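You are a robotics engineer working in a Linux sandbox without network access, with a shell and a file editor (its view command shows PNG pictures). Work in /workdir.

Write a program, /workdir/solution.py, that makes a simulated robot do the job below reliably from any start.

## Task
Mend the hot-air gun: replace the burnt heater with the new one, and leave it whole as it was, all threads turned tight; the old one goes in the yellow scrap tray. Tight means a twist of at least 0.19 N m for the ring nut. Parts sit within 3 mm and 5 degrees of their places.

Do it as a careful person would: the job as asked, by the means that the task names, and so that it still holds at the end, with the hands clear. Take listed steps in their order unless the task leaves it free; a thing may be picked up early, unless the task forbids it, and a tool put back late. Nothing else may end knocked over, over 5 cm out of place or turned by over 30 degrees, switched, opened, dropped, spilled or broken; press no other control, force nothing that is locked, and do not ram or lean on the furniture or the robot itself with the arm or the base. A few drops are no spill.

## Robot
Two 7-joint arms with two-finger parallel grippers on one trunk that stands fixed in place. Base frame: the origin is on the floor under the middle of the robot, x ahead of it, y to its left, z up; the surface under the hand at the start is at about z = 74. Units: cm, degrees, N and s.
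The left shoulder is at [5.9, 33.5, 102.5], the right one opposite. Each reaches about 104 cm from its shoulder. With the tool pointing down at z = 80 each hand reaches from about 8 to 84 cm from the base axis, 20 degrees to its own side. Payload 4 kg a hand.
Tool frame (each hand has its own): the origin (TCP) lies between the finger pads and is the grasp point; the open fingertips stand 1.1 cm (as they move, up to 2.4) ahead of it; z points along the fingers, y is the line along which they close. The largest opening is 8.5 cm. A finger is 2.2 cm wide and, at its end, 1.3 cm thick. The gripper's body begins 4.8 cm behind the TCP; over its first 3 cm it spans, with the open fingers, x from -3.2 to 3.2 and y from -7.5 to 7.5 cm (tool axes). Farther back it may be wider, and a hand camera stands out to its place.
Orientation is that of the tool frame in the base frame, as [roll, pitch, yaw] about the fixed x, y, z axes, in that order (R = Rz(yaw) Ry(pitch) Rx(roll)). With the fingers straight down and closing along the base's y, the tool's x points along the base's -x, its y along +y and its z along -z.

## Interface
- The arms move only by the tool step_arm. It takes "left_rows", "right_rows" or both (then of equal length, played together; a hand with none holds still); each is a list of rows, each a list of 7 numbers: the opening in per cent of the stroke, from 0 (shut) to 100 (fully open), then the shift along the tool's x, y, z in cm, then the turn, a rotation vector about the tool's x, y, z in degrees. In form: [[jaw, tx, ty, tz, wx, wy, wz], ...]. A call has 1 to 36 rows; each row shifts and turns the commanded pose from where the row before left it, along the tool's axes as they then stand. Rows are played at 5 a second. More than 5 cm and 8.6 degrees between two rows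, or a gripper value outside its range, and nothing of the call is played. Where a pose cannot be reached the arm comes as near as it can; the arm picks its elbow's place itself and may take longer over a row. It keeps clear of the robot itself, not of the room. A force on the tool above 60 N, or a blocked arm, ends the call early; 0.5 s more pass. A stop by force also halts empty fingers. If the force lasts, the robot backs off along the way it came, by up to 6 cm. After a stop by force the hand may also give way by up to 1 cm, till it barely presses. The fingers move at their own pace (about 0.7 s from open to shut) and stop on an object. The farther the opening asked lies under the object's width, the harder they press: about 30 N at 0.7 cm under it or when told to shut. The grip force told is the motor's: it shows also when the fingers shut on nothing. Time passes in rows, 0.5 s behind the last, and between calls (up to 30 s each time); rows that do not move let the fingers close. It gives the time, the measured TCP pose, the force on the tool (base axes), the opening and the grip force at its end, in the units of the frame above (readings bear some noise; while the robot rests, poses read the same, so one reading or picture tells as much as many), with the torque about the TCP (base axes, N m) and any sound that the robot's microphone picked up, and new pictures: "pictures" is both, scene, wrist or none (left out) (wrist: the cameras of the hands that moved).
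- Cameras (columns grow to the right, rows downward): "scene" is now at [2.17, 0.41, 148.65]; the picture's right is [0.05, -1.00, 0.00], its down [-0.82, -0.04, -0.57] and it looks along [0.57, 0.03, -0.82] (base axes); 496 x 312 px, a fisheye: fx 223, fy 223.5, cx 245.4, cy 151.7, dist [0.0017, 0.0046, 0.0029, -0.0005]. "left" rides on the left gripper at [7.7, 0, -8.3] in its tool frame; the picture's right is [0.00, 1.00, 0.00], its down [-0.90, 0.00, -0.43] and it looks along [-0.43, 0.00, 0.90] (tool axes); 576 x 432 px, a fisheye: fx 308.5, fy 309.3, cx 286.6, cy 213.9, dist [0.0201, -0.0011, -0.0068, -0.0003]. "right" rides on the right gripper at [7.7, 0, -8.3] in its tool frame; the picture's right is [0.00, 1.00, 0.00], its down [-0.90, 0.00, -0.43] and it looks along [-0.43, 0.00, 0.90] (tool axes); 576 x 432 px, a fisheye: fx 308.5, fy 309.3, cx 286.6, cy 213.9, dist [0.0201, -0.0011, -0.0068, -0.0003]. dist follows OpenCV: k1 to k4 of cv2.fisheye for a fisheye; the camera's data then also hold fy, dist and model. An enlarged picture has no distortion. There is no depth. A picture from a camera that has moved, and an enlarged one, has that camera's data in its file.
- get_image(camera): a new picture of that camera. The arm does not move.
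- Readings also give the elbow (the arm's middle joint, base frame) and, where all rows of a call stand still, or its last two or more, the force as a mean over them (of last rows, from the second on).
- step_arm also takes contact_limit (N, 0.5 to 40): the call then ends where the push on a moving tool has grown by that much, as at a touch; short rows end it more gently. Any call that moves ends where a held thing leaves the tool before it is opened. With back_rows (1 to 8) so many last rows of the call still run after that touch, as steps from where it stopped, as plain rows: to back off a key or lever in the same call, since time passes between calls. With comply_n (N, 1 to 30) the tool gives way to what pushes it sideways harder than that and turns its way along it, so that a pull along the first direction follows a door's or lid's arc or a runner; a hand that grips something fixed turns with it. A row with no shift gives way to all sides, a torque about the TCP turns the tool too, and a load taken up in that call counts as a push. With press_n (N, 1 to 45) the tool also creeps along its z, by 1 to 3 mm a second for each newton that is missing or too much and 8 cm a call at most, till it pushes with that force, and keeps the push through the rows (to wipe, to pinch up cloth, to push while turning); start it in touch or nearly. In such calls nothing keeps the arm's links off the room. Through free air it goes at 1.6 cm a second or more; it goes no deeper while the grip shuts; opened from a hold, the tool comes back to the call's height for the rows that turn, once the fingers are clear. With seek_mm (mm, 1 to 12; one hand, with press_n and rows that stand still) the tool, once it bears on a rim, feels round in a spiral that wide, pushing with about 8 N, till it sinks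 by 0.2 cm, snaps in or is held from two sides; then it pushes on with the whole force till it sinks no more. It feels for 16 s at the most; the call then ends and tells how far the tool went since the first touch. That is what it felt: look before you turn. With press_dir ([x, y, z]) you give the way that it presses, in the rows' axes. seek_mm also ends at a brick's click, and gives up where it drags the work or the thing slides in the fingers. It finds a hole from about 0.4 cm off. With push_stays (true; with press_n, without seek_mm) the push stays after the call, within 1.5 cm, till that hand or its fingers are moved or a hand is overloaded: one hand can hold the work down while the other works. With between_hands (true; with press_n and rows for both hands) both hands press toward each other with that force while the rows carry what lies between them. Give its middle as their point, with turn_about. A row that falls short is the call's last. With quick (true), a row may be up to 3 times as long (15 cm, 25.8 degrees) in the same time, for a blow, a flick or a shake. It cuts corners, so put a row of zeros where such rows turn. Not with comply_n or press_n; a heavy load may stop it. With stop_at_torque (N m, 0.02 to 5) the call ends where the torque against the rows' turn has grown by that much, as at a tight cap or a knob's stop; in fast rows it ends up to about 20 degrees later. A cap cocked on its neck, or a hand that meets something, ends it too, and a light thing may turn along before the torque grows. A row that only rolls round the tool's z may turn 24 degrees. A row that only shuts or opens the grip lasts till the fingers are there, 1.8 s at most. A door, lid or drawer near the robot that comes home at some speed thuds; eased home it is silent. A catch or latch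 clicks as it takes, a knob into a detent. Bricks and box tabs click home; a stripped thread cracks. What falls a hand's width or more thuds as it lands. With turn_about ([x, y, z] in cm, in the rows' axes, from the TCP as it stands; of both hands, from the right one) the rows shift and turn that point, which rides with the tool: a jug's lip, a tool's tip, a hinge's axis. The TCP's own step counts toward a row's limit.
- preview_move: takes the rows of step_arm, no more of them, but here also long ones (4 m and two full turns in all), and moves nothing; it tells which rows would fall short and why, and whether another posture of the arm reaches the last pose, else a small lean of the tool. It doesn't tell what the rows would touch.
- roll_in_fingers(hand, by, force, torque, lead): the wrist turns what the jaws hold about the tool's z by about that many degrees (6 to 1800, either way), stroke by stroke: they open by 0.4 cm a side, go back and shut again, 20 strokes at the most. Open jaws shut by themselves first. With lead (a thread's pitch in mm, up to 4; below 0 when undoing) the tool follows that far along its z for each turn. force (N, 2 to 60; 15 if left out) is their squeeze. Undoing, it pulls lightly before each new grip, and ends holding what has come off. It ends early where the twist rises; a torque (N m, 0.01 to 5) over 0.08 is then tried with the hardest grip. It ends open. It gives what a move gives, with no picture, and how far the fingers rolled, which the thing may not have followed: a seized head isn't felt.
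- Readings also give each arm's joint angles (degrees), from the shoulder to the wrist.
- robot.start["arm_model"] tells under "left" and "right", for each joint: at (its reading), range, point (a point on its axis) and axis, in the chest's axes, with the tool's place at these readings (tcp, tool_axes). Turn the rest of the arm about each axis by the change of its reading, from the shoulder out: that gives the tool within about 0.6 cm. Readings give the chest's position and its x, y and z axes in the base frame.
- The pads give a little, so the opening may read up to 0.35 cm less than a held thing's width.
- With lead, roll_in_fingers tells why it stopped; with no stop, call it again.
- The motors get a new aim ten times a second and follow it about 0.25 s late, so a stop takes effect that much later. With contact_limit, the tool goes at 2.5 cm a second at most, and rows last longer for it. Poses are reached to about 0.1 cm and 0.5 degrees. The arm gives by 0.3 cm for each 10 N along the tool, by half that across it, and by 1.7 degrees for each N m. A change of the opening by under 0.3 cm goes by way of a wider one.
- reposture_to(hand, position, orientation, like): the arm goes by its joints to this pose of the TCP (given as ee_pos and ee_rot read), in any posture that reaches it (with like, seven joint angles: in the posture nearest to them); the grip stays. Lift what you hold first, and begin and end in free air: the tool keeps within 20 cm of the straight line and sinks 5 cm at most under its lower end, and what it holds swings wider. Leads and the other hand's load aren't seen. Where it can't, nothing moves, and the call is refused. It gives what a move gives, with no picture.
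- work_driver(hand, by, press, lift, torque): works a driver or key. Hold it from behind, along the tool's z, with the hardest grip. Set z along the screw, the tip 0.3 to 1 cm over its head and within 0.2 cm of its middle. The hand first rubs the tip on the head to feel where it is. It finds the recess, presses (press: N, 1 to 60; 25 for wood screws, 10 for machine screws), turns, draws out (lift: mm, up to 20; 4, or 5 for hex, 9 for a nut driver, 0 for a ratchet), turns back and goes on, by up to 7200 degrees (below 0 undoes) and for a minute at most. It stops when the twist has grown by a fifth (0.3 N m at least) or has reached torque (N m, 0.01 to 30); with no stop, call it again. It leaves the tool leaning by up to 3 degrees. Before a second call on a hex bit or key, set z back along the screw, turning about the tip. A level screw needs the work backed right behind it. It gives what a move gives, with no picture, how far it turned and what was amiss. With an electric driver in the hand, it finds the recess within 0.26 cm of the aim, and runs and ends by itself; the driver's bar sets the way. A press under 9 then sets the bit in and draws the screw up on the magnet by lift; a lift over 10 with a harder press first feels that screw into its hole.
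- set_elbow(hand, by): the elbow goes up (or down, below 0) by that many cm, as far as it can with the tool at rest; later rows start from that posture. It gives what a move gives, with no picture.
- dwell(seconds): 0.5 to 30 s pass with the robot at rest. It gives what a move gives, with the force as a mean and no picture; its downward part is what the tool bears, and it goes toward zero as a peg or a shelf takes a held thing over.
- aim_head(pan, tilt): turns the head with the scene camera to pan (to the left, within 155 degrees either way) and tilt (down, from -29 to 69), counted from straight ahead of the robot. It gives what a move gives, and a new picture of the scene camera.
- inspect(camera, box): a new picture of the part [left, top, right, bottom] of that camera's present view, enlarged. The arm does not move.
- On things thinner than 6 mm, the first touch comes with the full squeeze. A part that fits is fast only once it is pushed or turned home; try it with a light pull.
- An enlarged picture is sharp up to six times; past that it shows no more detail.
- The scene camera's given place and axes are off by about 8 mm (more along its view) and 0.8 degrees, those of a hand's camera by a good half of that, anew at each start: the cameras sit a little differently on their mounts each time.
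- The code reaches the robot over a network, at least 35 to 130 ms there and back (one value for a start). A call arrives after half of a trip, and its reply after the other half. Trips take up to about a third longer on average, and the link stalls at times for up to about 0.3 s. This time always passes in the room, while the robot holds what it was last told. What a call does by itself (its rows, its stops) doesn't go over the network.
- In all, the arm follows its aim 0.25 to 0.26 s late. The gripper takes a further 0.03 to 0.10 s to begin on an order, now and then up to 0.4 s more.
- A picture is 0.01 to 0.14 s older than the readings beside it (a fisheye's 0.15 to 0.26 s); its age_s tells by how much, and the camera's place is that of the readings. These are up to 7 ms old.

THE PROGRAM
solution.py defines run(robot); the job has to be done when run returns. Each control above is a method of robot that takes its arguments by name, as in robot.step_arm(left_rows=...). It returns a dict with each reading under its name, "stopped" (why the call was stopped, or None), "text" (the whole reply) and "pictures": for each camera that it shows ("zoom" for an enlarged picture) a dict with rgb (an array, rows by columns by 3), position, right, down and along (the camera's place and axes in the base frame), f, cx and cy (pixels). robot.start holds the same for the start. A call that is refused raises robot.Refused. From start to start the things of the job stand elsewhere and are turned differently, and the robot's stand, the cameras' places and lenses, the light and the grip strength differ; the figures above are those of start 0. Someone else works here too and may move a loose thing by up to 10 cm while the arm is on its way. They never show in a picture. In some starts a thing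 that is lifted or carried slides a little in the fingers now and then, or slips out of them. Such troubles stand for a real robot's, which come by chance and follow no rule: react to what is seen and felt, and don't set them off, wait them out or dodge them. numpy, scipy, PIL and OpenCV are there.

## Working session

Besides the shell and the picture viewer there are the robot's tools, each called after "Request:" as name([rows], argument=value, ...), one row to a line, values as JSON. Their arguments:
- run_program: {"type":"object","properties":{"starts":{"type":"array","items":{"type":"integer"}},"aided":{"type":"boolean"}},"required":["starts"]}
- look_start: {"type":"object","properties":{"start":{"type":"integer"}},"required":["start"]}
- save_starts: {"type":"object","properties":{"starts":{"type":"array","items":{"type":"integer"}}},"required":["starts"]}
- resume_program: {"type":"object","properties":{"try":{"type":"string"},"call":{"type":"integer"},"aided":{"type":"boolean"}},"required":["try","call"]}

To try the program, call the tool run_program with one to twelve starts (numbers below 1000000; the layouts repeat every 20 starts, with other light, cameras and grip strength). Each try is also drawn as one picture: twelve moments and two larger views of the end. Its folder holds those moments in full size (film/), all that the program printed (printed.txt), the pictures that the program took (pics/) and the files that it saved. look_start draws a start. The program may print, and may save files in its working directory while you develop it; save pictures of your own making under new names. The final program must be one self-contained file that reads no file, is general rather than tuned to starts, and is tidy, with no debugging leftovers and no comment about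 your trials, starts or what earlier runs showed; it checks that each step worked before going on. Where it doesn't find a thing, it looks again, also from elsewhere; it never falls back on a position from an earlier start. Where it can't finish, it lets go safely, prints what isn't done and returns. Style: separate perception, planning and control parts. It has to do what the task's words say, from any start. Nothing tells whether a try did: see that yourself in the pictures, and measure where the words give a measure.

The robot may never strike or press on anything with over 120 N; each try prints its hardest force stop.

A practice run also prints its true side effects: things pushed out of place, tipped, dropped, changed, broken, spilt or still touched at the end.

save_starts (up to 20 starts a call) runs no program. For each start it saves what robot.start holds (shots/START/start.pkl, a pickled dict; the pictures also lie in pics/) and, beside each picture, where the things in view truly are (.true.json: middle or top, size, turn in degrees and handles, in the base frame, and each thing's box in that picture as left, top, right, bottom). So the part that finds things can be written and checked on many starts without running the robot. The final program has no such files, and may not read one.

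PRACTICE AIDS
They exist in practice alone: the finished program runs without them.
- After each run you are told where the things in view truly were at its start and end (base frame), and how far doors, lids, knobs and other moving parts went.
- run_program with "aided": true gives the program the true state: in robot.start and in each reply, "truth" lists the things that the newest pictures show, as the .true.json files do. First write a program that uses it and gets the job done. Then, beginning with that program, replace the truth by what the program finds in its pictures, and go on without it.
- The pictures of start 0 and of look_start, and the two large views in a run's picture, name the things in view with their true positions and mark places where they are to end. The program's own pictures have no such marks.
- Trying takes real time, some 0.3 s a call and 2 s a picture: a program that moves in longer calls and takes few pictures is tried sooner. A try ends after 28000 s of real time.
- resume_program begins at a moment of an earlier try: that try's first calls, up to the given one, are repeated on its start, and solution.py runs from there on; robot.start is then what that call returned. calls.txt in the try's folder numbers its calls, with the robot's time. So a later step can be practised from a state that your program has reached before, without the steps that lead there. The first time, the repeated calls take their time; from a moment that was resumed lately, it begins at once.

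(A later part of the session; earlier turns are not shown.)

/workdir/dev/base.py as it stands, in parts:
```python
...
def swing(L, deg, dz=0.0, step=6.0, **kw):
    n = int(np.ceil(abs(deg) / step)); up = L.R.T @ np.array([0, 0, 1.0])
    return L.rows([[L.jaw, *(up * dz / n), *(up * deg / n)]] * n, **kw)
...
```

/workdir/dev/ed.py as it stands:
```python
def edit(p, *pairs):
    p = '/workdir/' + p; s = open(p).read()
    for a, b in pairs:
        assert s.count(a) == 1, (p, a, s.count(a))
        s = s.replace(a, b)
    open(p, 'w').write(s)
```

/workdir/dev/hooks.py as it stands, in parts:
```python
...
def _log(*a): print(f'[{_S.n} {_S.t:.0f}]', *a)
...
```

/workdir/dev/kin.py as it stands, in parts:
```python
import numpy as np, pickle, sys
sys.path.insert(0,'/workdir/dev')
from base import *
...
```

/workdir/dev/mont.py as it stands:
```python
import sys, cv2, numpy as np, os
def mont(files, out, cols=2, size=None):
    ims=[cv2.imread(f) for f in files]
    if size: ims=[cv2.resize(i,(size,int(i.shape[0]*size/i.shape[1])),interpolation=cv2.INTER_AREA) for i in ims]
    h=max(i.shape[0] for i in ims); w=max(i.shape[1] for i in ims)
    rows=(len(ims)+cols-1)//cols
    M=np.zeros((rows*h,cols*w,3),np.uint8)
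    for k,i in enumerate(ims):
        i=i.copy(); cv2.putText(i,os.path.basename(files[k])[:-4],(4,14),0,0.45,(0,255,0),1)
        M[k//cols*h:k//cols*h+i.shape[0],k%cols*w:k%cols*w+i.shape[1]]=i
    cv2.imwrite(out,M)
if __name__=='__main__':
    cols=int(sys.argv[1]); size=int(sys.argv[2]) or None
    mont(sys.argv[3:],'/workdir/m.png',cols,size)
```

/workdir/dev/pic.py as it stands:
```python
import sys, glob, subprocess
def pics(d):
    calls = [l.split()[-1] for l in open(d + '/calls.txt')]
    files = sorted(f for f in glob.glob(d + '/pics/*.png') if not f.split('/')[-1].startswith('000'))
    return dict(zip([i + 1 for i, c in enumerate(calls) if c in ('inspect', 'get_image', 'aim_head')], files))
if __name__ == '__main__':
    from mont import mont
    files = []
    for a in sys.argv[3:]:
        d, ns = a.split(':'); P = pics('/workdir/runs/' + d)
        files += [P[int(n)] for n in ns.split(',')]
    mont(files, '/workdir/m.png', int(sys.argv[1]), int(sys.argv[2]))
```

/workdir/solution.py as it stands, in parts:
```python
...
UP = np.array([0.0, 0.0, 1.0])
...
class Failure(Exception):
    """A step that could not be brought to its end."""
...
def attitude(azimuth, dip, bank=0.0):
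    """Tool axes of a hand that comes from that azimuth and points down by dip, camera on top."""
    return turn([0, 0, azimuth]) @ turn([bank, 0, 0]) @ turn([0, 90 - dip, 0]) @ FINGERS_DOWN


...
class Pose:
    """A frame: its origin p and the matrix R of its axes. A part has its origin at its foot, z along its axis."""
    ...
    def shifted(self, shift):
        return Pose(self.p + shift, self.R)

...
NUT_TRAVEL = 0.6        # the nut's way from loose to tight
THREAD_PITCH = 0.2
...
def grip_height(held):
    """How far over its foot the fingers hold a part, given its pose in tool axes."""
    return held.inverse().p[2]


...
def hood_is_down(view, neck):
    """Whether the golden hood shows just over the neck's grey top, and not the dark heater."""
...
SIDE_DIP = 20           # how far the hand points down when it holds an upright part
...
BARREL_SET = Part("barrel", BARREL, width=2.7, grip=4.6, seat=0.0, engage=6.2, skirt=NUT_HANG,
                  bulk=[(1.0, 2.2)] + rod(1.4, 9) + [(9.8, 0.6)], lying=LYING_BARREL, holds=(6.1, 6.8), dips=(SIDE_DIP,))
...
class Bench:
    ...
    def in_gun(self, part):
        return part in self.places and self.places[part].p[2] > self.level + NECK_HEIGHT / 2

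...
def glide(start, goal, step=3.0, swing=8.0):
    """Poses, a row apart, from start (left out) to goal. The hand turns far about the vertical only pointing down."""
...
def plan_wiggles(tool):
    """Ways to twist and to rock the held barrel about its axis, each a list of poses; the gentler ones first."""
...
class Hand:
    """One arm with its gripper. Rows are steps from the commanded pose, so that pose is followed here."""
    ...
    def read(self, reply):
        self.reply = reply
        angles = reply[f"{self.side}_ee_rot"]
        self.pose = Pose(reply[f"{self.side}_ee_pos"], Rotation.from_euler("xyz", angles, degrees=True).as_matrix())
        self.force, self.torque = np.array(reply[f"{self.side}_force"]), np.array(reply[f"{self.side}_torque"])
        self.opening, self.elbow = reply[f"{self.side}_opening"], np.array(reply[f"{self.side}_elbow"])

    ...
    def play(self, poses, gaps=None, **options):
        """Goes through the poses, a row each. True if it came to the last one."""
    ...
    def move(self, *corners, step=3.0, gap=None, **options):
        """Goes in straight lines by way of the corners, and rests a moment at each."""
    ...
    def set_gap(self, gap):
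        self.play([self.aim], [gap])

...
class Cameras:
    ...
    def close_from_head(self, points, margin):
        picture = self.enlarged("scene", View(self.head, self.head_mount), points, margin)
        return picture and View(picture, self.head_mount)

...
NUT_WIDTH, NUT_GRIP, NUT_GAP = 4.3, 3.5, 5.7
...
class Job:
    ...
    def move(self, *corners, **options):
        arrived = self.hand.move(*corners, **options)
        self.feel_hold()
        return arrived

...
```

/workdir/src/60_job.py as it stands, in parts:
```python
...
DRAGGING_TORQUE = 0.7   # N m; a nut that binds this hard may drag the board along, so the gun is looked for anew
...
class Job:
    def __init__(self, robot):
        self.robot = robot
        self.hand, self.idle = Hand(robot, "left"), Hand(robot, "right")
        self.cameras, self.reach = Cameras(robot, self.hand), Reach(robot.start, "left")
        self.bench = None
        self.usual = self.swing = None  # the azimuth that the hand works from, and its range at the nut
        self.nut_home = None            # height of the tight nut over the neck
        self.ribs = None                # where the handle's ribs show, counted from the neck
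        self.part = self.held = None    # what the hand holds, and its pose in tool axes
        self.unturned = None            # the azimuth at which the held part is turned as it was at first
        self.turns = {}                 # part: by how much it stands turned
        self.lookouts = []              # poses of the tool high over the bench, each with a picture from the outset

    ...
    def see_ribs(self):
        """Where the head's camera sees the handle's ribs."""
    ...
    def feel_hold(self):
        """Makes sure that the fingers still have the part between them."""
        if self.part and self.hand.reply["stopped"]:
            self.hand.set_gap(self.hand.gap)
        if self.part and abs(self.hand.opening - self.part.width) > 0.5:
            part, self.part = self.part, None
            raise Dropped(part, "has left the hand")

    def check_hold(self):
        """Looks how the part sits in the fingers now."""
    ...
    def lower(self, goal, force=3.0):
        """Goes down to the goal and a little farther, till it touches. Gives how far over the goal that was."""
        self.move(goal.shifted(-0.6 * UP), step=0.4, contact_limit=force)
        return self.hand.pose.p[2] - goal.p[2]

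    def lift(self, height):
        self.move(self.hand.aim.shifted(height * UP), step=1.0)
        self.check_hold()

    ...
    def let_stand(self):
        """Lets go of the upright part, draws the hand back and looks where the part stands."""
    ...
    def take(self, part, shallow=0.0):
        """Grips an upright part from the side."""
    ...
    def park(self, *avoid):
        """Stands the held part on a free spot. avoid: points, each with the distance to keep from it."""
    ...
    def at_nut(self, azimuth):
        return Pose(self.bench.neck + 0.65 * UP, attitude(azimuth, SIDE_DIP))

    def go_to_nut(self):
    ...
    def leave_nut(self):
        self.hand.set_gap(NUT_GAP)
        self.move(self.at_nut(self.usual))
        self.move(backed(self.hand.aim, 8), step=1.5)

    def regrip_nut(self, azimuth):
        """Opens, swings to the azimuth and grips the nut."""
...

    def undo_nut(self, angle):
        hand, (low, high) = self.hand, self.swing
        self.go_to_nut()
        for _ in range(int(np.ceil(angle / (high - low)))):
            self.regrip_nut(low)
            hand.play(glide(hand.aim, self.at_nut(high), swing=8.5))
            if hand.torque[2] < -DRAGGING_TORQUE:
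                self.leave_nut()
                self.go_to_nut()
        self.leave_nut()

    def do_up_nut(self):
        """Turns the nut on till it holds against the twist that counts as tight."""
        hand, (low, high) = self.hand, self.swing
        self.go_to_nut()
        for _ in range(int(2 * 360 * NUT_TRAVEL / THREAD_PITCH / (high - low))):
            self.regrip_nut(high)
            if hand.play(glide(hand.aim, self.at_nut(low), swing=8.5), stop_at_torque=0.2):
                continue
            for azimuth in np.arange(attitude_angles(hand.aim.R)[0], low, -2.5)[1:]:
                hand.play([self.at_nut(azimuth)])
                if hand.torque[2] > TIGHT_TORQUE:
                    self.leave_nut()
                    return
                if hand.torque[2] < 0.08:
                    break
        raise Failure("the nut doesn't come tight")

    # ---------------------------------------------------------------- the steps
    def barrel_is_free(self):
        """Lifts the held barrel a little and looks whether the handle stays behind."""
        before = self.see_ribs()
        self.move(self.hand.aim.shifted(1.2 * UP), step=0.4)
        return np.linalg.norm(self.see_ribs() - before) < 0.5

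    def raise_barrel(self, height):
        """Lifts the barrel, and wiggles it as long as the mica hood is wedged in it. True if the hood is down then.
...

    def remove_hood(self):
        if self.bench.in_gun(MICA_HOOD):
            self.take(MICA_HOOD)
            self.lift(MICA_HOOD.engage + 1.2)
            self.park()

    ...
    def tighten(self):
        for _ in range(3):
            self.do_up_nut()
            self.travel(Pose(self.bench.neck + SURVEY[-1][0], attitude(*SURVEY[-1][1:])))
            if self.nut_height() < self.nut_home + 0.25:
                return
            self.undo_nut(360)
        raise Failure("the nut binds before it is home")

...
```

Request:
resume_program(try="040_start118", call=86, aided=true)

```text
start 118: the program ran to its end; ended at 207 s after 2 calls; force stops 0; side effects: none; picture: runs/041_start118/film.png
truly, at the start (base frame, cm): new heater middle [40.3, 9.5, 79.2], turned -90.0 degrees; steel barrel middle [48.3, -2.5, 92.4], turned -90.0 degrees; air nozzle middle [48.3, -2.5, 97.0], turned -90.0 degrees; ring nut middle [48.3, -2.5, 89.0], turned -90.0 degrees; scrap yellow top [49.7, 9.1, 75.3], turned -178.0 degrees; hot-air gun handle middle [48.3, -2.5, 82.0], turned -90.0 degrees
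truly, at the end (base frame, cm): new heater middle [40.3, 9.5, 79.2], turned -90.0 degrees; steel barrel middle [48.3, -2.5, 92.4], turned -89.0 degrees; air nozzle middle [48.3, -2.5, 97.0], turned -89.0 degrees; ring nut middle [48.3, -2.5, 89.6], turned 10.0 degrees; scrap yellow top [49.7, 9.1, 75.3], turned -178.0 degrees; hot-air gun handle middle [48.3, -2.5, 82.0], turned -89.0 degrees; yellow scrap tray middle [49.7, 9.1, 76.1], turned -178.0 degrees; hot-air gun board middle [47.3, -2.5, 76.5], turned -90.0 degrees; hot-air gun leaflet middle [75.7, 18.1, 87.3], turned -97.0 degrees
l's z of: [140.0, -320.0]
chest position: [-0.01, -0.0, 102.46]
chest axes: [[1.0, 0.0, 0.0], [0.0, 1.0, 0.0], [0.0, 0.0, 1.0]]
head pan, tilt: [0.0, 55.0]
{'name': 'new heater', 'centre': [40.3, 9.5, 79.2], 'size': [1.7, 1.7, 7.8], 'yaw': -90.0, 'tilt': 0, 'foot_top_z': [75.3, 83.1]}
{'name': 'steel barrel', 'centre': [48.3, -2.5, 92.4], 'size': [3.2, 3.2, 7.7], 'yaw': -89.0, 'tilt': 0, 'foot_top_z': [88.6, 96.3]}
{'name': 'air nozzle', 'centre': [48.3, -2.5, 97.0], 'size': [2.7, 2.7, 3.6], 'yaw': -89.0, 'tilt': 0, 'foot_top_z': [95.2, 98.8]}
{'name': 'ring nut', 'centre': [48.3, -2.5, 89.6], 'size': [4.3, 4.3, 2.7], 'yaw': 10.0, 'tilt': 0, 'foot_top_z': [88.2, 90.9]}
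{'name': 'scrap yellow', 'top': [49.7, 9.1, 75.3], 'size': [11.4, 6.4], 'yaw': -178.0}
{'name': 'hot-air gun handle', 'centre': [48.3, -2.5, 82.0], 'size': [5.6, 3.9, 13.2], 'yaw': -89.0, 'tilt': 0, 'foot_top_z': [75.4, 88.6]}
{'name': 'yellow scrap tray', 'centre': [49.7, 9.1, 76.1], 'size': [12.0, 7.0, 2.4], 'yaw': -178.0, 'tilt': 0, 'foot_top_z': [74.9, 77.3]}
{'name': 'hot-air gun board', 'centre': [47.3, -2.5, 76.5], 'size': [40.0, 28.0, 5.1], 'yaw': -90.0, 'tilt': 0, 'foot_top_z': [74.0, 79.1]}
{'name': 'hot-air gun leaflet', 'centre': [75.7, 18.1, 87.3], 'size': [42.0, 19.3, 26.5], 'yaw': -97.0, 'tilt': 0, 'foot_top_z': [74.0, 100.5]}
{'name': 'new heater', 'centre': [40.3, 9.5, 79.2], 'size': [1.7, 1.7, 7.8], 'yaw': -90.0, 'tilt': 0, 'foot_top_z': [75.3, 83.1]}
{'name': 'steel barrel', 'centre': [48.3, -2.5, 92.4], 'size': [3.2, 3.2, 7.7], 'yaw': -89.0, 'tilt': 0, 'foot_top_z': [88.6, 96.3]}
{'name': 'air nozzle', 'centre': [48.3, -2.5, 97.0], 'size': [2.7, 2.7, 3.6], 'yaw': -89.0, 'tilt': 0, 'foot_top_z': [95.2, 98.8]}
{'name': 'ring nut', 'centre': [48.3, -2.5, 89.6], 'size': [4.3, 4.3, 2.7], 'yaw': 10.0, 'tilt': 0, 'foot_top_z': [88.2, 90.9]}
{'name': 'scrap yellow', 'top': [49.7, 9.1, 75.3], 'size': [11.4, 6.4], 'yaw': -178.0}
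{'name': 'hot-air gun handle', 'centre': [48.3, -2.5, 82.0], 'size': [5.6, 3.9, 13.2], 'yaw': -89.0, 'tilt': 0, 'foot_top_z': [75.4, 88.6]}
{'name': 'yellow scrap tray', 'centre': [49.7, 9.1, 76.1], 'size': [12.0, 7.0, 2.4], 'yaw': -178.0, 'tilt': 0, 'foot_top_z': [74.9, 77.3]}
{'name': 'hot-air gun board', 'centre': [47.3, -2.5, 76.5], 'size': [40.0, 28.0, 5.1], 'yaw': -90.0, 'tilt': 0, 'foot_top_z': [74.0, 79.1]}
{'name': 'hot-air gun leaflet', 'centre': [75.7, 18.1, 87.3], 'size': [42.0, 19.3, 26.5], 'yaw': -97.0, 'tilt': 0, 'foot_top_z': [74.0, 100.5]}
```

```bash
cd /workdir && cat > dev/exp_stuck.py <<'EOF'

def _T(robot):
    T = {t['name']: t for t in robot.get_image(camera='scene')['truth'] + robot.get_image(camera='left')['truth']}
    return ' '.join(f"{k.split()[-1]} {T[k]['centre']} {T[k]['yaw']:.0f}/{T[k]['tilt']}" for k in ('steel barrel', 'ring nut', 'hot-air gun handle', 'mica hood') if k in T)
def _text(r): return ' '.join(l for l in r['text'].split('\n') if not l.startswith(('t:', 'left_', 'right_', 'chest', 'head pan', 'truth', 'left joints', 'right joints')))[:200]
def run(robot):
    np.set_printoptions(precision=2, suppress=True, linewidth=200)
    hand = Hand(robot, 'left'); print(hand.pose.p, hand.opening, _T(robot))
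    hand.gap = 1.9
    for i in range(9):
        hand.move(hand.aim.shifted(0.4 * UP), step=0.4)
        print(hand.pose.p, hand.force.round(1), hand.torque.round(2), _T(robot), _text(hand.reply))
EOF
cat src/*.py dev/exp_stuck.py > solution.py
```

```text
(no output)
```

Request:
resume_program(try="040_start118", call=90, aided=true)

```text
start 118: the program ran to its end; ended at 226 s after 29 calls; force stops 0; side effects: wj barrel is still touched; picture: runs/042_start118/film.png
truly, at the start (base frame, cm): new heater middle [40.3, 9.5, 79.2], turned -90.0 degrees; steel barrel middle [48.3, -2.5, 92.4], turned -90.0 degrees; air nozzle middle [48.3, -2.5, 97.0], turned -90.0 degrees; ring nut middle [48.3, -2.5, 89.0], turned -90.0 degrees; scrap yellow top [49.7, 9.1, 75.3], turned -178.0 degrees; hot-air gun handle middle [48.3, -2.5, 82.0], turned -90.0 degrees
truly, at the end (base frame, cm): new heater middle [40.3, 9.5, 79.2], turned -90.0 degrees; mica hood middle [48.3, -2.5, 91.7], turned -89.0 degrees; steel barrel middle [48.4, -2.4, 96.0], turned -88.0 degrees; air nozzle middle [48.4, -2.4, 100.6], turned -88.0 degrees; ring nut middle [48.4, -2.5, 92.5], turned 9.0 degrees; scrap yellow top [49.7, 9.1, 75.3], turned -178.0 degrees; hot-air gun handle middle [48.3, -2.5, 82.0], turned -89.0 degrees; hot-air gun board middle [47.3, -2.5, 76.5], turned -90.0 degrees; yellow scrap tray middle [49.7, 9.1, 76.1], turned -178.0 degrees; hot-air gun leaflet middle [75.7, 18.1, 87.3], turned -97.0 degrees
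[48.34 -2.7  93.35] 2.65 barrel [48.4, -2.5, 92.4] -89/0 nut [48.3, -2.5, 89.6] 10/0 handle [48.3, -2.5, 82.0] -89/0
[48.35 -2.7  93.7 ] [ 0.9 -0.2 -0.8] [ 0.01  0.03 -0.04] barrel [48.4, -2.5, 92.8] -89/0 nut [48.3, -2.5, 89.6] 10/0 handle [48.3, -2.5, 82.0] -89/0 
[48.33 -2.59 94.05] [-0.4  0.7 -1.2] [ 0.03 -0.01 -0.01] barrel [48.3, -2.4, 93.2] -89/0 nut [48.3, -2.5, 89.7] 9/0 handle [48.3, -2.5, 82.0] -89/0 
[48.32 -2.67 94.53] [-0.4  0.5 -1. ] [0.   0.01 0.  ] barrel [48.3, -2.5, 93.6] -88/0 nut [48.3, -2.5, 90.1] 9/0 handle [48.3, -2.5, 82.0] -89/0 
[48.38 -2.66 94.89] [ 0.5 -0.3 -0.4] [ 0.01 -0.02  0.03] barrel [48.4, -2.5, 94.0] -88/0 nut [48.4, -2.5, 90.5] 9/0 handle [48.3, -2.5, 82.0] -89/0 
[48.35 -2.67 95.3 ] [0.4 0.3 0.4] [ 0.02  0.03 -0.01] barrel [48.4, -2.5, 94.4] -88/0 nut [48.3, -2.5, 90.9] 9/0 handle [48.3, -2.5, 82.0] -89/0 
[48.35 -2.58 95.72] [-0.2  0.5  0.1] [ 0.04 -0.02 -0.02] barrel [48.4, -2.4, 94.8] -88/0 nut [48.3, -2.4, 91.3] 9/0 handle [48.3, -2.5, 82.0] -89/0 
[48.43 -2.61 96.08] [ 0.2  0.8 -0.5] [ 0.01  0.01 -0.02] barrel [48.4, -2.4, 95.2] -88/0 nut [48.4, -2.5, 91.7] 9/0 handle [48.3, -2.5, 82.0] -89/0 
[48.39 -2.59 96.55] [ 0.  -0.7 -1.1] [0.03 0.   0.01] barrel [48.4, -2.4, 95.7] -88/0 nut [48.4, -2.5, 92.2] 9/0 handle [48.3, -2.5, 82.0] -89/0 
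[48.37 -2.63 96.89] [-0.9 -0.2 -1.2] [ 0.   -0.01 -0.02] barrel [48.4, -2.4, 96.0] -88/0 nut [48.4, -2.5, 92.5] 9/0 handle [48.3, -2.5, 82.0] -89/0
```

```bash
cd /workdir && cat > dev/exp_stuck.py <<'EOF'

def _T(robot):
    T = {t['name']: t for t in robot.get_image(camera='scene')['truth'] + robot.get_image(camera='left')['truth']}
    return ' '.join(f"{k.split()[-1]} {T[k]['centre']} {T[k]['yaw']:.0f}/{T[k]['tilt']}" for k in ('steel barrel', 'ring nut', 'hot-air gun handle', 'mica hood', 'heat shield ring') if k in T)
def _text(r): return ' '.join(l for l in r['text'].split('\n') if not l.startswith(('t:', 'left_', 'right_', 'chest', 'head pan', 'truth', 'left joints', 'right joints')))[:200]
def run(robot):
    np.set_printoptions(precision=2, suppress=True, linewidth=200)
    hand = Hand(robot, 'left'); print(hand.pose.p, hand.opening, hand.force, hand.torque, _T(robot), _text(robot.start))
EOF
cat src/*.py dev/exp_stuck.py > solution.py; cd dev; python3 -c "
from mont import mont
from pic import pics
P=pics('/workdir/runs/040_start118')
mont([P[k] for k in (87,91,93,95,96,99,105,108,176)], '/workdir/m.png', 3, 430)"
```

```text
(no output)
```

Request:
resume_program(try="040_start118", call=94, aided=true)

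```text
start 118: the program ran to its end; ended at 217 s after 2 calls; force stops 0; side effects: wj barrel is still touched; picture: runs/043_start118/film.png
truly, at the start (base frame, cm): new heater middle [40.3, 9.5, 79.2], turned -90.0 degrees; steel barrel middle [48.3, -2.5, 92.4], turned -90.0 degrees; air nozzle middle [48.3, -2.5, 97.0], turned -90.0 degrees; ring nut middle [48.3, -2.5, 89.0], turned -90.0 degrees; scrap yellow top [49.7, 9.1, 75.3], turned -178.0 degrees; hot-air gun handle middle [48.3, -2.5, 82.0], turned -90.0 degrees
truly, at the end (base frame, cm): new heater middle [40.3, 9.5, 79.2], turned -90.0 degrees; mica hood middle [48.3, -2.5, 91.7], turned -89.0 degrees; steel barrel middle [48.4, -2.5, 96.7], turned -88.0 degrees; air nozzle middle [48.4, -2.5, 101.3], turned -88.0 degrees; ring nut middle [48.4, -2.5, 93.2], turned 10.0 degrees; scrap yellow top [49.7, 9.1, 75.3], turned -178.0 degrees; hot-air gun handle middle [48.3, -2.5, 82.0], turned -89.0 degrees; hot-air gun board middle [47.3, -2.5, 76.5], turned -90.0 degrees; yellow scrap tray middle [49.7, 9.1, 76.1], turned -178.0 degrees; hot-air gun leaflet middle [75.7, 18.1, 87.3], turned -97.0 degrees
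[48.35 -2.66 97.64] 2.65 [ 0.6 -0.3 -0.7] [ 0.03 -0.02 -0.02] barrel [48.4, -2.5, 96.7] -88/0 nut [48.4, -2.5, 93.2] 10/0 handle [48.3, -2.5, 82.0] -89/0
```

View /workdir/m.png

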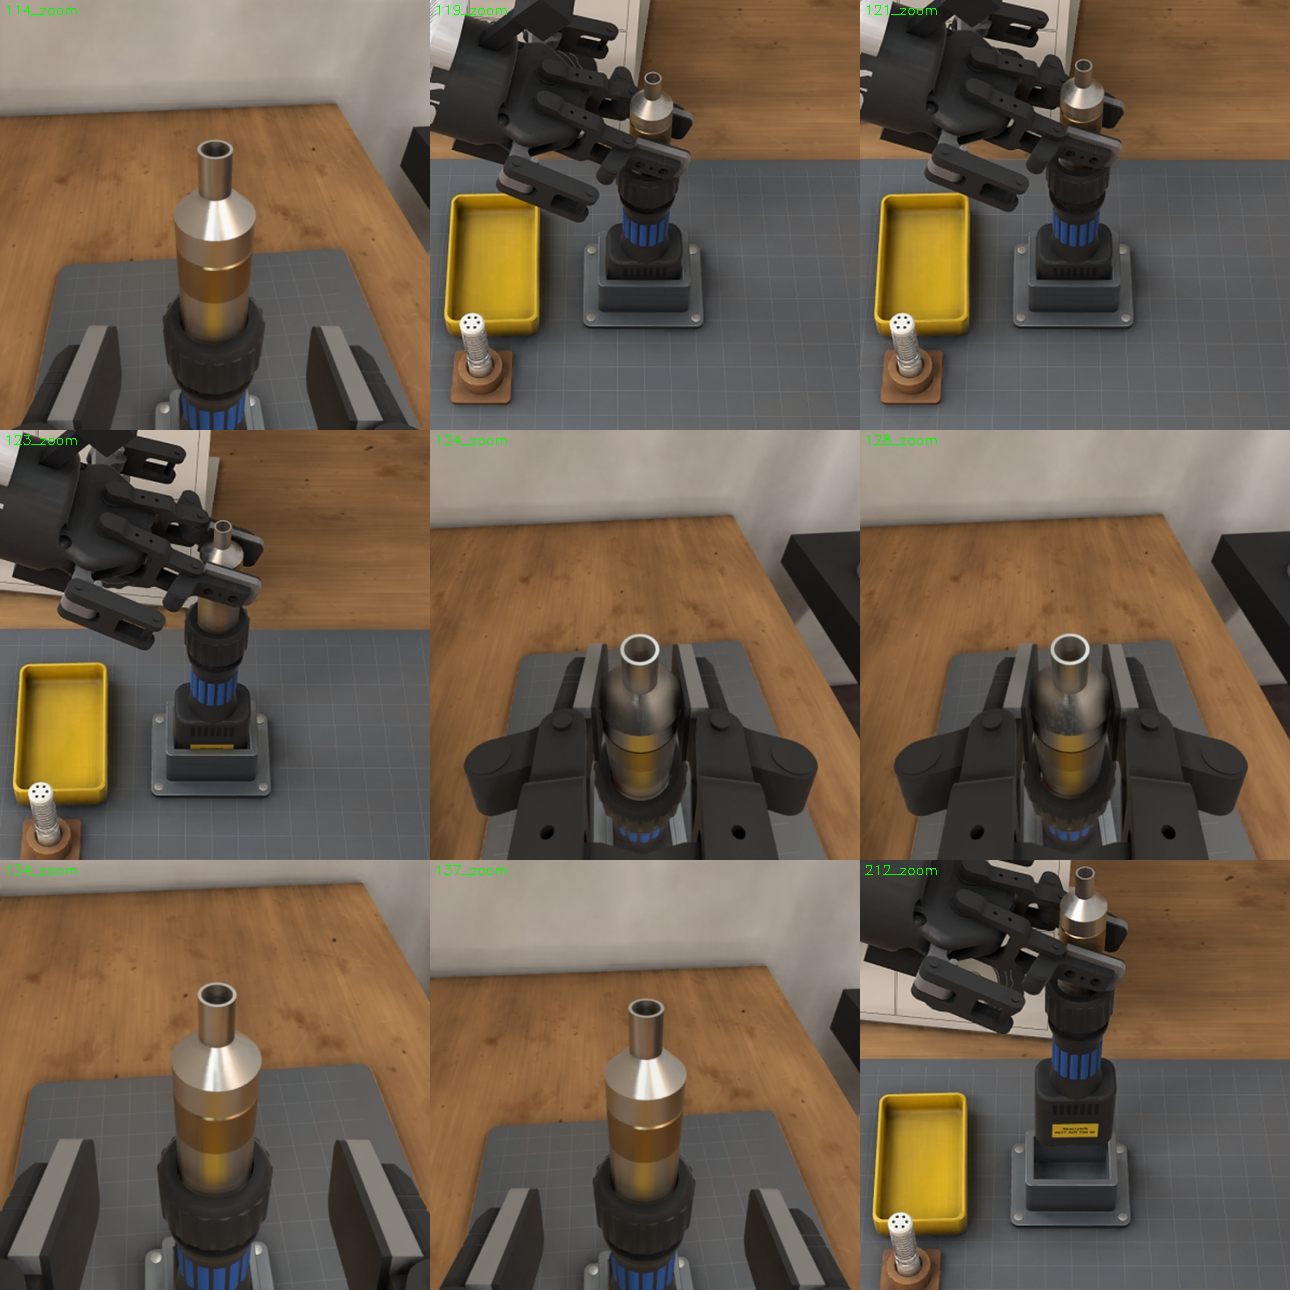

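```bash
cd /workdir && cat > dev/exp_stuck.py <<'EOF'

def _D(robot): return {t['name']: t for t in robot.get_image(camera='scene')['truth'] + robot.get_image(camera='left')['truth']}
def _T(robot):
    T = _D(robot)
    return ' '.join(f"{k.split()[-1]} {T[k]['centre']} {T[k]['yaw']:.0f}/{T[k]['tilt']}" for k in ('steel barrel', 'ring nut', 'hot-air gun handle') if k in T)
def _text(r): return ' '.join(l for l in r['text'].split('\n') if not l.startswith(('t:', 'left_', 'right_', 'chest', 'head pan', 'truth', 'left joints', 'right joints')))[:200]
def run(robot):
    np.set_printoptions(precision=2, suppress=True, linewidth=200)
    hand = Hand(robot, 'left'); hand.gap = 1.9; home = hand.pose
    for h in (1.0, 1.5, 2.0, 2.5, 3.0, 3.5, 4.4, 2.2):
        hand.move(home.shifted(h * UP), step=0.8)
        a = _T(robot)
        hand.set_gap(3.2); hand.play([hand.aim] * 2)
        print(h, 'up', a, '\n    fell', _T(robot), _text(hand.reply))
        hand.move(home, step=0.8); hand.set_gap(1.9)
EOF
cat src/*.py dev/exp_stuck.py > solution.py; grep -l -E "twist -0\.[7-9]|twist -[1-9]" runs/*/log.txt; grep -c "" runs/026_start72/log.txt; sed -n 18,50p runs/026_start72/log.txt | cut -c1-190
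```

```text
runs/020_start17/log.txt
55
[93 231]     fused steel barrel at [48.37  2.59 88.66] lean 0.2 q2 0.82 by [ 0.   -0.   -0.03]
[95 238] take  [48.26  2.54 93.3 ] [88. 20. -0.] q [-37.  70. -67. 108. -23.  26. 110.] elbow [ 37.  57. 118.]
[96 238]   ribs [-0.07 -0.02  0.  ]
[98 239]   ribs [-0.05 -0.01  0.  ]
[100 242]    hood_is_down False
[102 244]    hood_is_down False
[104 248]    hood_is_down False
[105 252]    !step_arm heard: pop [48.37, 2.67, 97.7] [0.2, -0.7, -0.5] 2.6
[106 252]    hood_is_down False
[108 256]    hood_is_down False
[110 259]    hood_is_down False
[112 263]    hood_is_down False
[114 267]    hood_is_down False
[116 271]    hood_is_down False
[118 274]    hood_is_down False
[120 278]    hood_is_down False
[122 282]    hood_is_down False
[124 286]    hood_is_down False
[126 288]    hood_is_down False
[128 293]    hood_is_down False
[130 296]    hood_is_down False
[132 300]    hood_is_down False
[133 302]    !step_arm row 3 contact [48.35, 2.51, 97.2] [-0.3, -0.8, -0.6] 2.6
[134 303] lower 3.96
[137 306]   see steel barrel at [48.19  3.38 91.58] lean 0.9 q 0.35 off [-0.19  0.83 -1.  ]
[137 306] Traceback (most recent call last):
[   File "solution.py", line 1626, in h
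[     try: g()
[          ~^^
[   File "solution.py", line 1485, in remove_barrel
[     self.let_stand()
[     ~~~~~~~~~~~~~~^^
[   File "solution.py", line 1293, in let_stand
```

Request:
resume_program(try="040_start118", call=90, aided=true)

```text
start 118: the program ran to its end; ended at 268 s after 72 calls; force stops 0; side effects: wj barrel is still touched; picture: runs/044_start118/film.png
truly, at the start (base frame, cm): new heater middle [40.3, 9.5, 79.2], turned -90.0 degrees; steel barrel middle [48.3, -2.5, 92.4], turned -90.0 degrees; air nozzle middle [48.3, -2.5, 97.0], turned -90.0 degrees; ring nut middle [48.3, -2.5, 89.0], turned -90.0 degrees; scrap yellow top [49.7, 9.1, 75.3], turned -178.0 degrees; hot-air gun handle middle [48.3, -2.5, 82.0], turned -90.0 degrees
truly, at the end (base frame, cm): new heater middle [40.3, 9.7, 79.2], turned -90.0 degrees; steel barrel middle [48.4, -2.4, 92.4], turned -77.0 degrees; air nozzle middle [48.4, -2.4, 97.0], turned -77.0 degrees; ring nut middle [48.4, -2.3, 89.6], turned 12.0 degrees; scrap yellow top [49.7, 9.3, 75.3], turned -178.0 degrees; hot-air gun handle middle [48.4, -2.3, 82.0], turned -90.0 degrees; hot-air gun board middle [47.4, -2.3, 76.5], turned -90.0 degrees; yellow scrap tray middle [49.7, 9.3, 76.1], turned -178.0 degrees; hot-air gun leaflet middle [75.7, 18.1, 87.3], turned -97.0 degrees
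1.0 up barrel [48.3, -2.5, 93.4] -89/0 nut [48.3, -2.5, 89.9] 10/0 handle [48.3, -2.5, 82.0] -89/0 
    fell barrel [48.3, -2.5, 92.4] -88/0 nut [48.3, -2.5, 89.6] 11/0 handle [48.3, -2.5, 82.0] -89/0 
1.5 up barrel [48.3, -2.5, 94.0] -88/0 nut [48.3, -2.5, 90.5] 11/0 handle [48.3, -2.5, 82.0] -89/0 
    fell barrel [48.3, -2.5, 92.4] -84/0 nut [48.3, -2.5, 89.6] 13/0 handle [48.3, -2.5, 82.0] -89/0 
2.0 up barrel [48.4, -2.4, 94.5] -84/0 nut [48.3, -2.5, 91.0] 13/0 handle [48.3, -2.5, 83.4] -89/0 
    fell barrel [48.3, -2.5, 92.4] -80/0 nut [48.3, -2.5, 89.6] 12/0 handle [48.3, -2.5, 82.0] -90/0 
2.5 up barrel [48.4, -2.5, 95.0] -79/0 nut [48.3, -2.5, 91.5] 12/0 handle [48.3, -2.5, 83.9] -90/0 
    fell barrel [48.3, -2.5, 92.4] -79/0 nut [48.3, -2.6, 89.6] 12/0 handle [48.3, -2.6, 82.0] -90/0 
3.0 up barrel [48.4, -2.6, 95.5] -79/0 nut [48.3, -2.6, 92.0] 12/0 handle [48.3, -2.6, 84.4] -90/0 
    fell barrel [48.4, -2.5, 92.4] -80/0 nut [48.3, -2.6, 89.6] 11/0 handle [48.3, -2.6, 82.0] -91/0 
3.5 up barrel [48.4, -2.6, 96.0] -80/0 nut [48.4, -2.6, 92.5] 11/0 handle [48.4, -2.6, 84.9] -91/0 
    fell barrel [48.3, -2.5, 92.4] -80/0 nut [48.3, -2.5, 89.6] 12/0 handle [48.3, -2.5, 82.0] -90/0 
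4.4 up barrel [48.4, -2.5, 96.9] -80/1 nut [48.4, -2.5, 93.4] 12/1 handle [48.4, -2.6, 85.8] -90/1 
    fell barrel [48.2, -1.2, 94.6] -81/5 nut [48.2, -1.4, 91.8] 12/5 handle [48.3, -2.0, 84.2] -90/5 
2.2 up barrel [48.6, -1.3, 95.7] -79/3 nut [48.5, -1.6, 92.2] 11/3 handle [48.4, -2.2, 82.1] -90/2 
    fell barrel [48.4, -2.4, 92.4] -77/0 nut [48.4, -2.3, 89.6] 12/0 handle [48.4, -2.3, 82.0] -90/0
```

```bash
cd /workdir && cat > dev/exp_stuck.py <<'EOF'

def _D(robot): return {t['name']: t for t in robot.get_image(camera='scene')['truth']}
def _T(robot):
    T = _D(robot)
    return ' '.join(f"{k.split()[-1]} {T[k]['centre']} {T[k]['yaw']:.0f}/{T[k]['tilt']}" for k in ('steel barrel', 'ring nut', 'hot-air gun handle') if k in T)
def _text(r): return ' '.join(l for l in r['text'].split('\n') if not l.startswith(('t:', 'left_', 'right_', 'chest', 'head pan', 'truth', 'left joints', 'right joints')))[:200]
def run(robot):
    np.set_printoptions(precision=2, suppress=True, linewidth=200)
    hand = Hand(robot, 'left'); hand.gap = 1.9; home = hand.pose
    neck = np.array([48.33, -2.5, 88.6])
    at = lambda az, up=0: Pose(neck + (0.65 + up) * UP, attitude(az, SIDE_DIP))
    def stuck():
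        hand.set_gap(5.7); hand.move(home); hand.set_gap(1.9); hand.move(home.shifted(1.7 * UP), step=0.6)
        r = _D(robot)['hot-air gun handle']['centre'][2] > 82.4
        print('  stuck', r, _T(robot)); return r
    def provoke():
        for _ in range(6):
            if stuck(): break
            hand.set_gap(3.2); hand.play([hand.aim] * 2); print('  fell', _text(hand.reply))
        hand.move(home, step=0.6); hand.set_gap(5.7)
    def stroke(a, b, up=0, fine=False):
        hand.move(at(a)); hand.set_gap(NUT_GRIP); line = f'{a}->{b} up {up}:'
        if up: hand.move(at(a, up), step=0.2)
        for az in np.linspace(a, b, 6)[1:]:
            hand.play([at(az, up)] * 2); line += f' {hand.torque[2]:.2f}{_text(hand.reply)}'
        hand.set_gap(5.7); print(line, _T(robot))
    provoke()
    stroke(70, 105)
    stroke(105, 70)
    stroke(105, 70)
    stroke(105, 70)
    for _ in range(5): stroke(70, 105)
    stuck()
EOF
cat src/*.py dev/exp_stuck.py > solution.py; grep -n -B6 -A6 -E "twist -0\.[7-9]|twist -[1-9]" runs/020_start17/log.txt | head -40 | cut -c1-170
```

```text
20-[85 231]    hood_is_down False
21-[87 236]    hood_is_down False
22-[88 239]    !step_arm row 14 contact [58.16, 2.49, 93.27] [0.3, 1.2, -0.8] 2.7
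23-[89 240] lower 0.03
24-[92 243]   see steel barrel at [58.18  2.35 88.69] lean 0.7 q 0.95 off [ 0.03 -0.04  0.03]
25-[93 243]     fused steel barrel at [58.19  2.45 88.67] lean 0.4 q2 0.73 by [ 0.    0.09 -0.02]
26:[103 276] twist -0.92
27-[106 282] undo_nut  [58.58 10.17 92.07] [89. 20.  0.] q [-25.  59. -32.  87. -50.  61. 130.] elbow [ 39.  48. 124.]
28-[108 283]   see steel barrel at [57.84  3.51 88.62] lean 0.7 q 0.93 off [-0.35  1.06 -0.05]
29-[109 283]     fused steel barrel at [57.84  3.59 88.64] lean 0.4 q2 0.73 by [0.   0.09 0.01]
30-[111 285]   see steel barrel at [57.77  3.48 88.61] lean 0.8 q 0.96 off [-0.07 -0.12 -0.03]
31-[112 285]     fused steel barrel at [57.78  3.58 88.65] lean 0.5 q2 0.75 by [0.01 0.1  0.04]
32-[114 292] take  [57.75  3.73 93.19] [88. 20.  0.] q [-19.  58. -34.  89. -54.  55. 130.] elbow [ 40.  45. 125.]
--
37-[123 304]    hood_is_down False
38-[125 308]    hood_is_down False
39-[126 311]    !step_arm row 13 contact [57.81, 3.68, 93.21] [0.2, -0.1, -0.1] 2.63
40-[127 312] lower -0.03
41-[130 315]   see steel barrel at [57.73  3.43 88.63] lean 0.7 q 0.97 off [-0.1  -0.1  -0.04]
42-[131 315]     fused steel barrel at [57.74  3.6  88.69] lean 0.3 q2 0.78 by [0.01 0.16 0.06]
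43:[141 348] twist -1.11
44-[144 353] undo_nut  [58.54 10.24 92.12] [89. 20. -0.] q [-24.  58. -30.  87. -52.  62. 132.] elbow [ 39.  48. 125.]
45-[146 356]   see steel barrel at [57.64  4.24 88.6 ] lean 0.7 q 0.95 off [-0.1   0.64 -0.09]
46-[147 356]     fused steel barrel at [57.64  4.32 88.63] lean 0.4 q2 0.76 by [-0.    0.08  0.03]
47-[149 362] take  [57.61  4.34 93.24] [98. 20. -0.] q [-23.  55. -36. 100. -68.  44. 140.] elbow [ 37.  47. 127.]
48-[152 364]    ribs_row 280.3975155279503
49-[152 364]    ribs_row 274.34653465346537
```

Request:
resume_program(try="040_start118", call=90, aided=true)

```text
start 118: the program ran to its end; ended at 321 s after 103 calls; force stops 0; side effects: wj barrel is still touched; picture: runs/045_start118/film.png
truly, at the start (base frame, cm): new heater middle [40.3, 9.5, 79.2], turned -90.0 degrees; steel barrel middle [48.3, -2.5, 92.4], turned -90.0 degrees; air nozzle middle [48.3, -2.5, 97.0], turned -90.0 degrees; ring nut middle [48.3, -2.5, 89.0], turned -90.0 degrees; scrap yellow top [49.7, 9.1, 75.3], turned -178.0 degrees; hot-air gun handle middle [48.3, -2.5, 82.0], turned -90.0 degrees
truly, at the end (base frame, cm): new heater middle [40.3, 9.5, 79.2], turned -90.0 degrees; steel barrel middle [48.3, -2.6, 94.2], turned -83.0 degrees; air nozzle middle [48.3, -2.6, 98.8], turned -83.0 degrees; ring nut middle [48.4, -2.7, 90.7], turned 86.0 degrees; scrap yellow top [49.7, 9.1, 75.3], turned -178.0 degrees; hot-air gun handle middle [48.3, -2.5, 82.0], turned -89.0 degrees; hot-air gun board middle [47.3, -2.5, 76.5], turned -90.0 degrees; yellow scrap tray middle [49.7, 9.1, 76.1], turned -178.0 degrees; hot-air gun leaflet middle [75.7, 18.1, 87.3], turned -97.0 degrees
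  stuck False barrel [48.4, -2.5, 94.0] -88/0 nut [48.4, -2.5, 90.5] 10/0 handle [48.3, -2.5, 82.0] -89/0
  fell 
  stuck True barrel [48.3, -2.5, 94.1] -85/0 nut [48.3, -2.5, 90.6] 12/0 handle [48.3, -2.5, 83.0] -89/0
70->105 up 0: -0.68 -0.42 -0.66 -0.86 -0.78 barrel [48.3, -2.5, 92.4] -82/0 nut [48.3, -2.5, 89.6] 14/0 handle [48.3, -2.5, 82.0] -88/0
105->70 up 0: 0.04 -0.03 -0.03 0.00 0.00 barrel [48.3, -2.5, 92.4] -85/0 nut [48.3, -2.5, 89.6] -20/0 handle [48.3, -2.5, 82.0] -92/0
105->70 up 0: 0.00 0.05 0.01 -0.03 0.01 barrel [48.3, -2.5, 92.4] -85/0 nut [48.3, -2.5, 89.6] -54/0 handle [48.3, -2.5, 82.0] -91/0
105->70 up 0: 0.05 0.00 0.00 -0.01 0.00 barrel [48.3, -2.5, 92.4] -86/0 nut [48.3, -2.5, 89.5] -89/0 handle [48.3, -2.5, 82.0] -92/0
70->105 up 0: -0.02 0.01 -0.01 0.02 0.00 barrel [48.3, -2.5, 92.4] -83/0 nut [48.3, -2.5, 89.6] -54/0 handle [48.3, -2.5, 82.0] -89/0
70->105 up 0: 0.04 0.03 -0.03 -0.06 -0.05 barrel [48.3, -2.5, 92.4] -82/0 nut [48.3, -2.5, 89.6] -20/0 handle [48.3, -2.5, 82.0] -88/0
70->105 up 0: 0.04 0.01 0.00 -0.02 0.00 barrel [48.3, -2.5, 92.4] -82/0 nut [48.4, -2.5, 89.6] 15/0 handle [48.3, -2.5, 82.0] -88/0
70->105 up 0: 0.00 0.01 0.01 0.03 0.01 barrel [48.3, -2.5, 92.4] -82/0 nut [48.4, -2.6, 89.6] 50/0 handle [48.3, -2.5, 82.0] -88/0
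70->105 up 0: 0.00 -0.04 0.00 0.01 -0.01 barrel [48.3, -2.5, 92.4] -83/0 nut [48.3, -2.6, 89.6] 86/0 handle [48.3, -2.5, 82.0] -89/0
  stuck False barrel [48.3, -2.6, 94.2] -83/0 nut [48.4, -2.7, 90.7] 86/0 handle [48.3, -2.5, 82.0] -89/0
```

```bash
cd /workdir && cat > /tmp/e.py <<'EOF'
import sys; sys.path.insert(0, '/workdir/dev')
from ed import edit
src = open('src/60_job.py').read()
old_undo = src[src.index('    def undo_nut(self, angle):'):src.index('    def do_up_nut(self):')]
old_steps = src[src.index('    def barrel_is_free(self):'):src.index('    def remove_hood(self):')]
edit('src/60_job.py',
(old_undo, '''    def turn_nut(self, *angles):
        """Turns the nut by these angles, stroke by stroke; an angle over 0 undoes it."""
        hand = self.hand
        self.go_to_nut()
        for angle in angles:
            start, end = self.swing if angle > 0 else self.swing[::-1]
            for _ in range(int(np.ceil(angle / (end - start)))):
                self.regrip_nut(start)
                hand.play(glide(hand.aim, self.at_nut(end), swing=8.5))
                if abs(hand.torque[2]) > DRAGGING_TORQUE:
                    self.leave_nut()
                    self.go_to_nut()
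        self.leave_nut()

    def undo_nut(self):
        """Turns the nut off its thread. One that was off before may have caught there, so it is first turned on a little."""
        if self.nut_undone:
            self.turn_nut(-70, 300)
        else:
            self.turn_nut(360 * NUT_TRAVEL / THREAD_PITCH + 90)
        self.nut_undone = True

'''),
(old_steps, '''    def raise_barrel(self, height, step):
        """Lifts the held barrel. True if the handle stays behind."""
        before = self.see_ribs()
        self.move(self.hand.aim.shifted(height * UP), step=step)
        return np.linalg.norm(self.see_ribs() - before) < 0.4

    def shed_hood(self):
        """Wiggles the lifted barrel as long as the mica hood is wedged in it. True if the hood is down then.

        A barrel that has slid down in the fingers isn't wiggled, since they would work its nozzle loose.
        """
        neck, wiggles = self.bench.neck, 4 * list(plan_wiggles(self.hand.aim))
        while not hood_is_down(self.cameras.close_from_head([neck], 5), neck):
            self.check_hold()
            if not wiggles or grip_height(self.held) > BARREL_SET.grip + 1.2:
                return False
            self.hand.play(wiggles.pop(0))
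            self.feel_hold()
        return True

    def remove_barrel(self):
        if not self.bench.in_gun(BARREL_SET):
            return
        for _ in range(6):
            self.undo_nut()
            self.take(BARREL_SET)
            seated = self.hand.aim
            if self.raise_barrel(1.7, 0.4) and all(self.raise_barrel(height, 0.8) and self.shed_hood() for height in (2.7, 4.0)):
                self.lift(0.6)
                return self.park()
            self.lower(seated)
            self.let_stand()
        raise Failure("the barrel doesn't come off")

'''),
('''            self.undo_nut(360)
''', '''            self.turn_nut(360)
'''),
('''        self.ribs = None                # where''', '''        self.nut_undone = False         # whether the nut has been turned off its thread
        self.ribs = None                # where'''))
EOF
python3 /tmp/e.py
cat > dev/exp_fall.py <<'EOF'

# ---- experiment: the barrel falls back during its first lifts
_rb = Job.raise_barrel; _N = [0]
def _falling(self, height, step):
    hand = self.hand
    if height == 1.7: _N[0] += 1
    rng = np.random.default_rng(int(abs(np.sum(self.robot.start['pictures']['left']['position']) * 1e4)) + _N[0])
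    stage = rng.choice([1.7, 2.7, 2.7, 4.0]); part = rng.uniform(0.7, 1.0) if stage == 1.7 else rng.uniform(0, 0.6)
    if _N[0] <= 2 and height == stage:
        mv = self.move
        def move(goal, **k):
            del self.move
            hand.move(hand.aim.shifted(part * height * UP), step=step); hand.set_gap(3.1); hand.set_gap(1.9)
            _log('PROVOKED', stage, round(part, 2), hand.opening); return mv(goal, **k)
        self.move = move
    r = _rb(self, height, step); _log('raise', height, r); return r
Job.raise_barrel = _falling
EOF
cat src/*.py dev/hooks.py dev/exp_fall.py > solution.py; python3 -m py_compile solution.py; awk '{ if (length($0) > 135) print FILENAME": "FNR": "length($0) }' src/*.py
```

```text
src/40_planning.py: 341: 136
```

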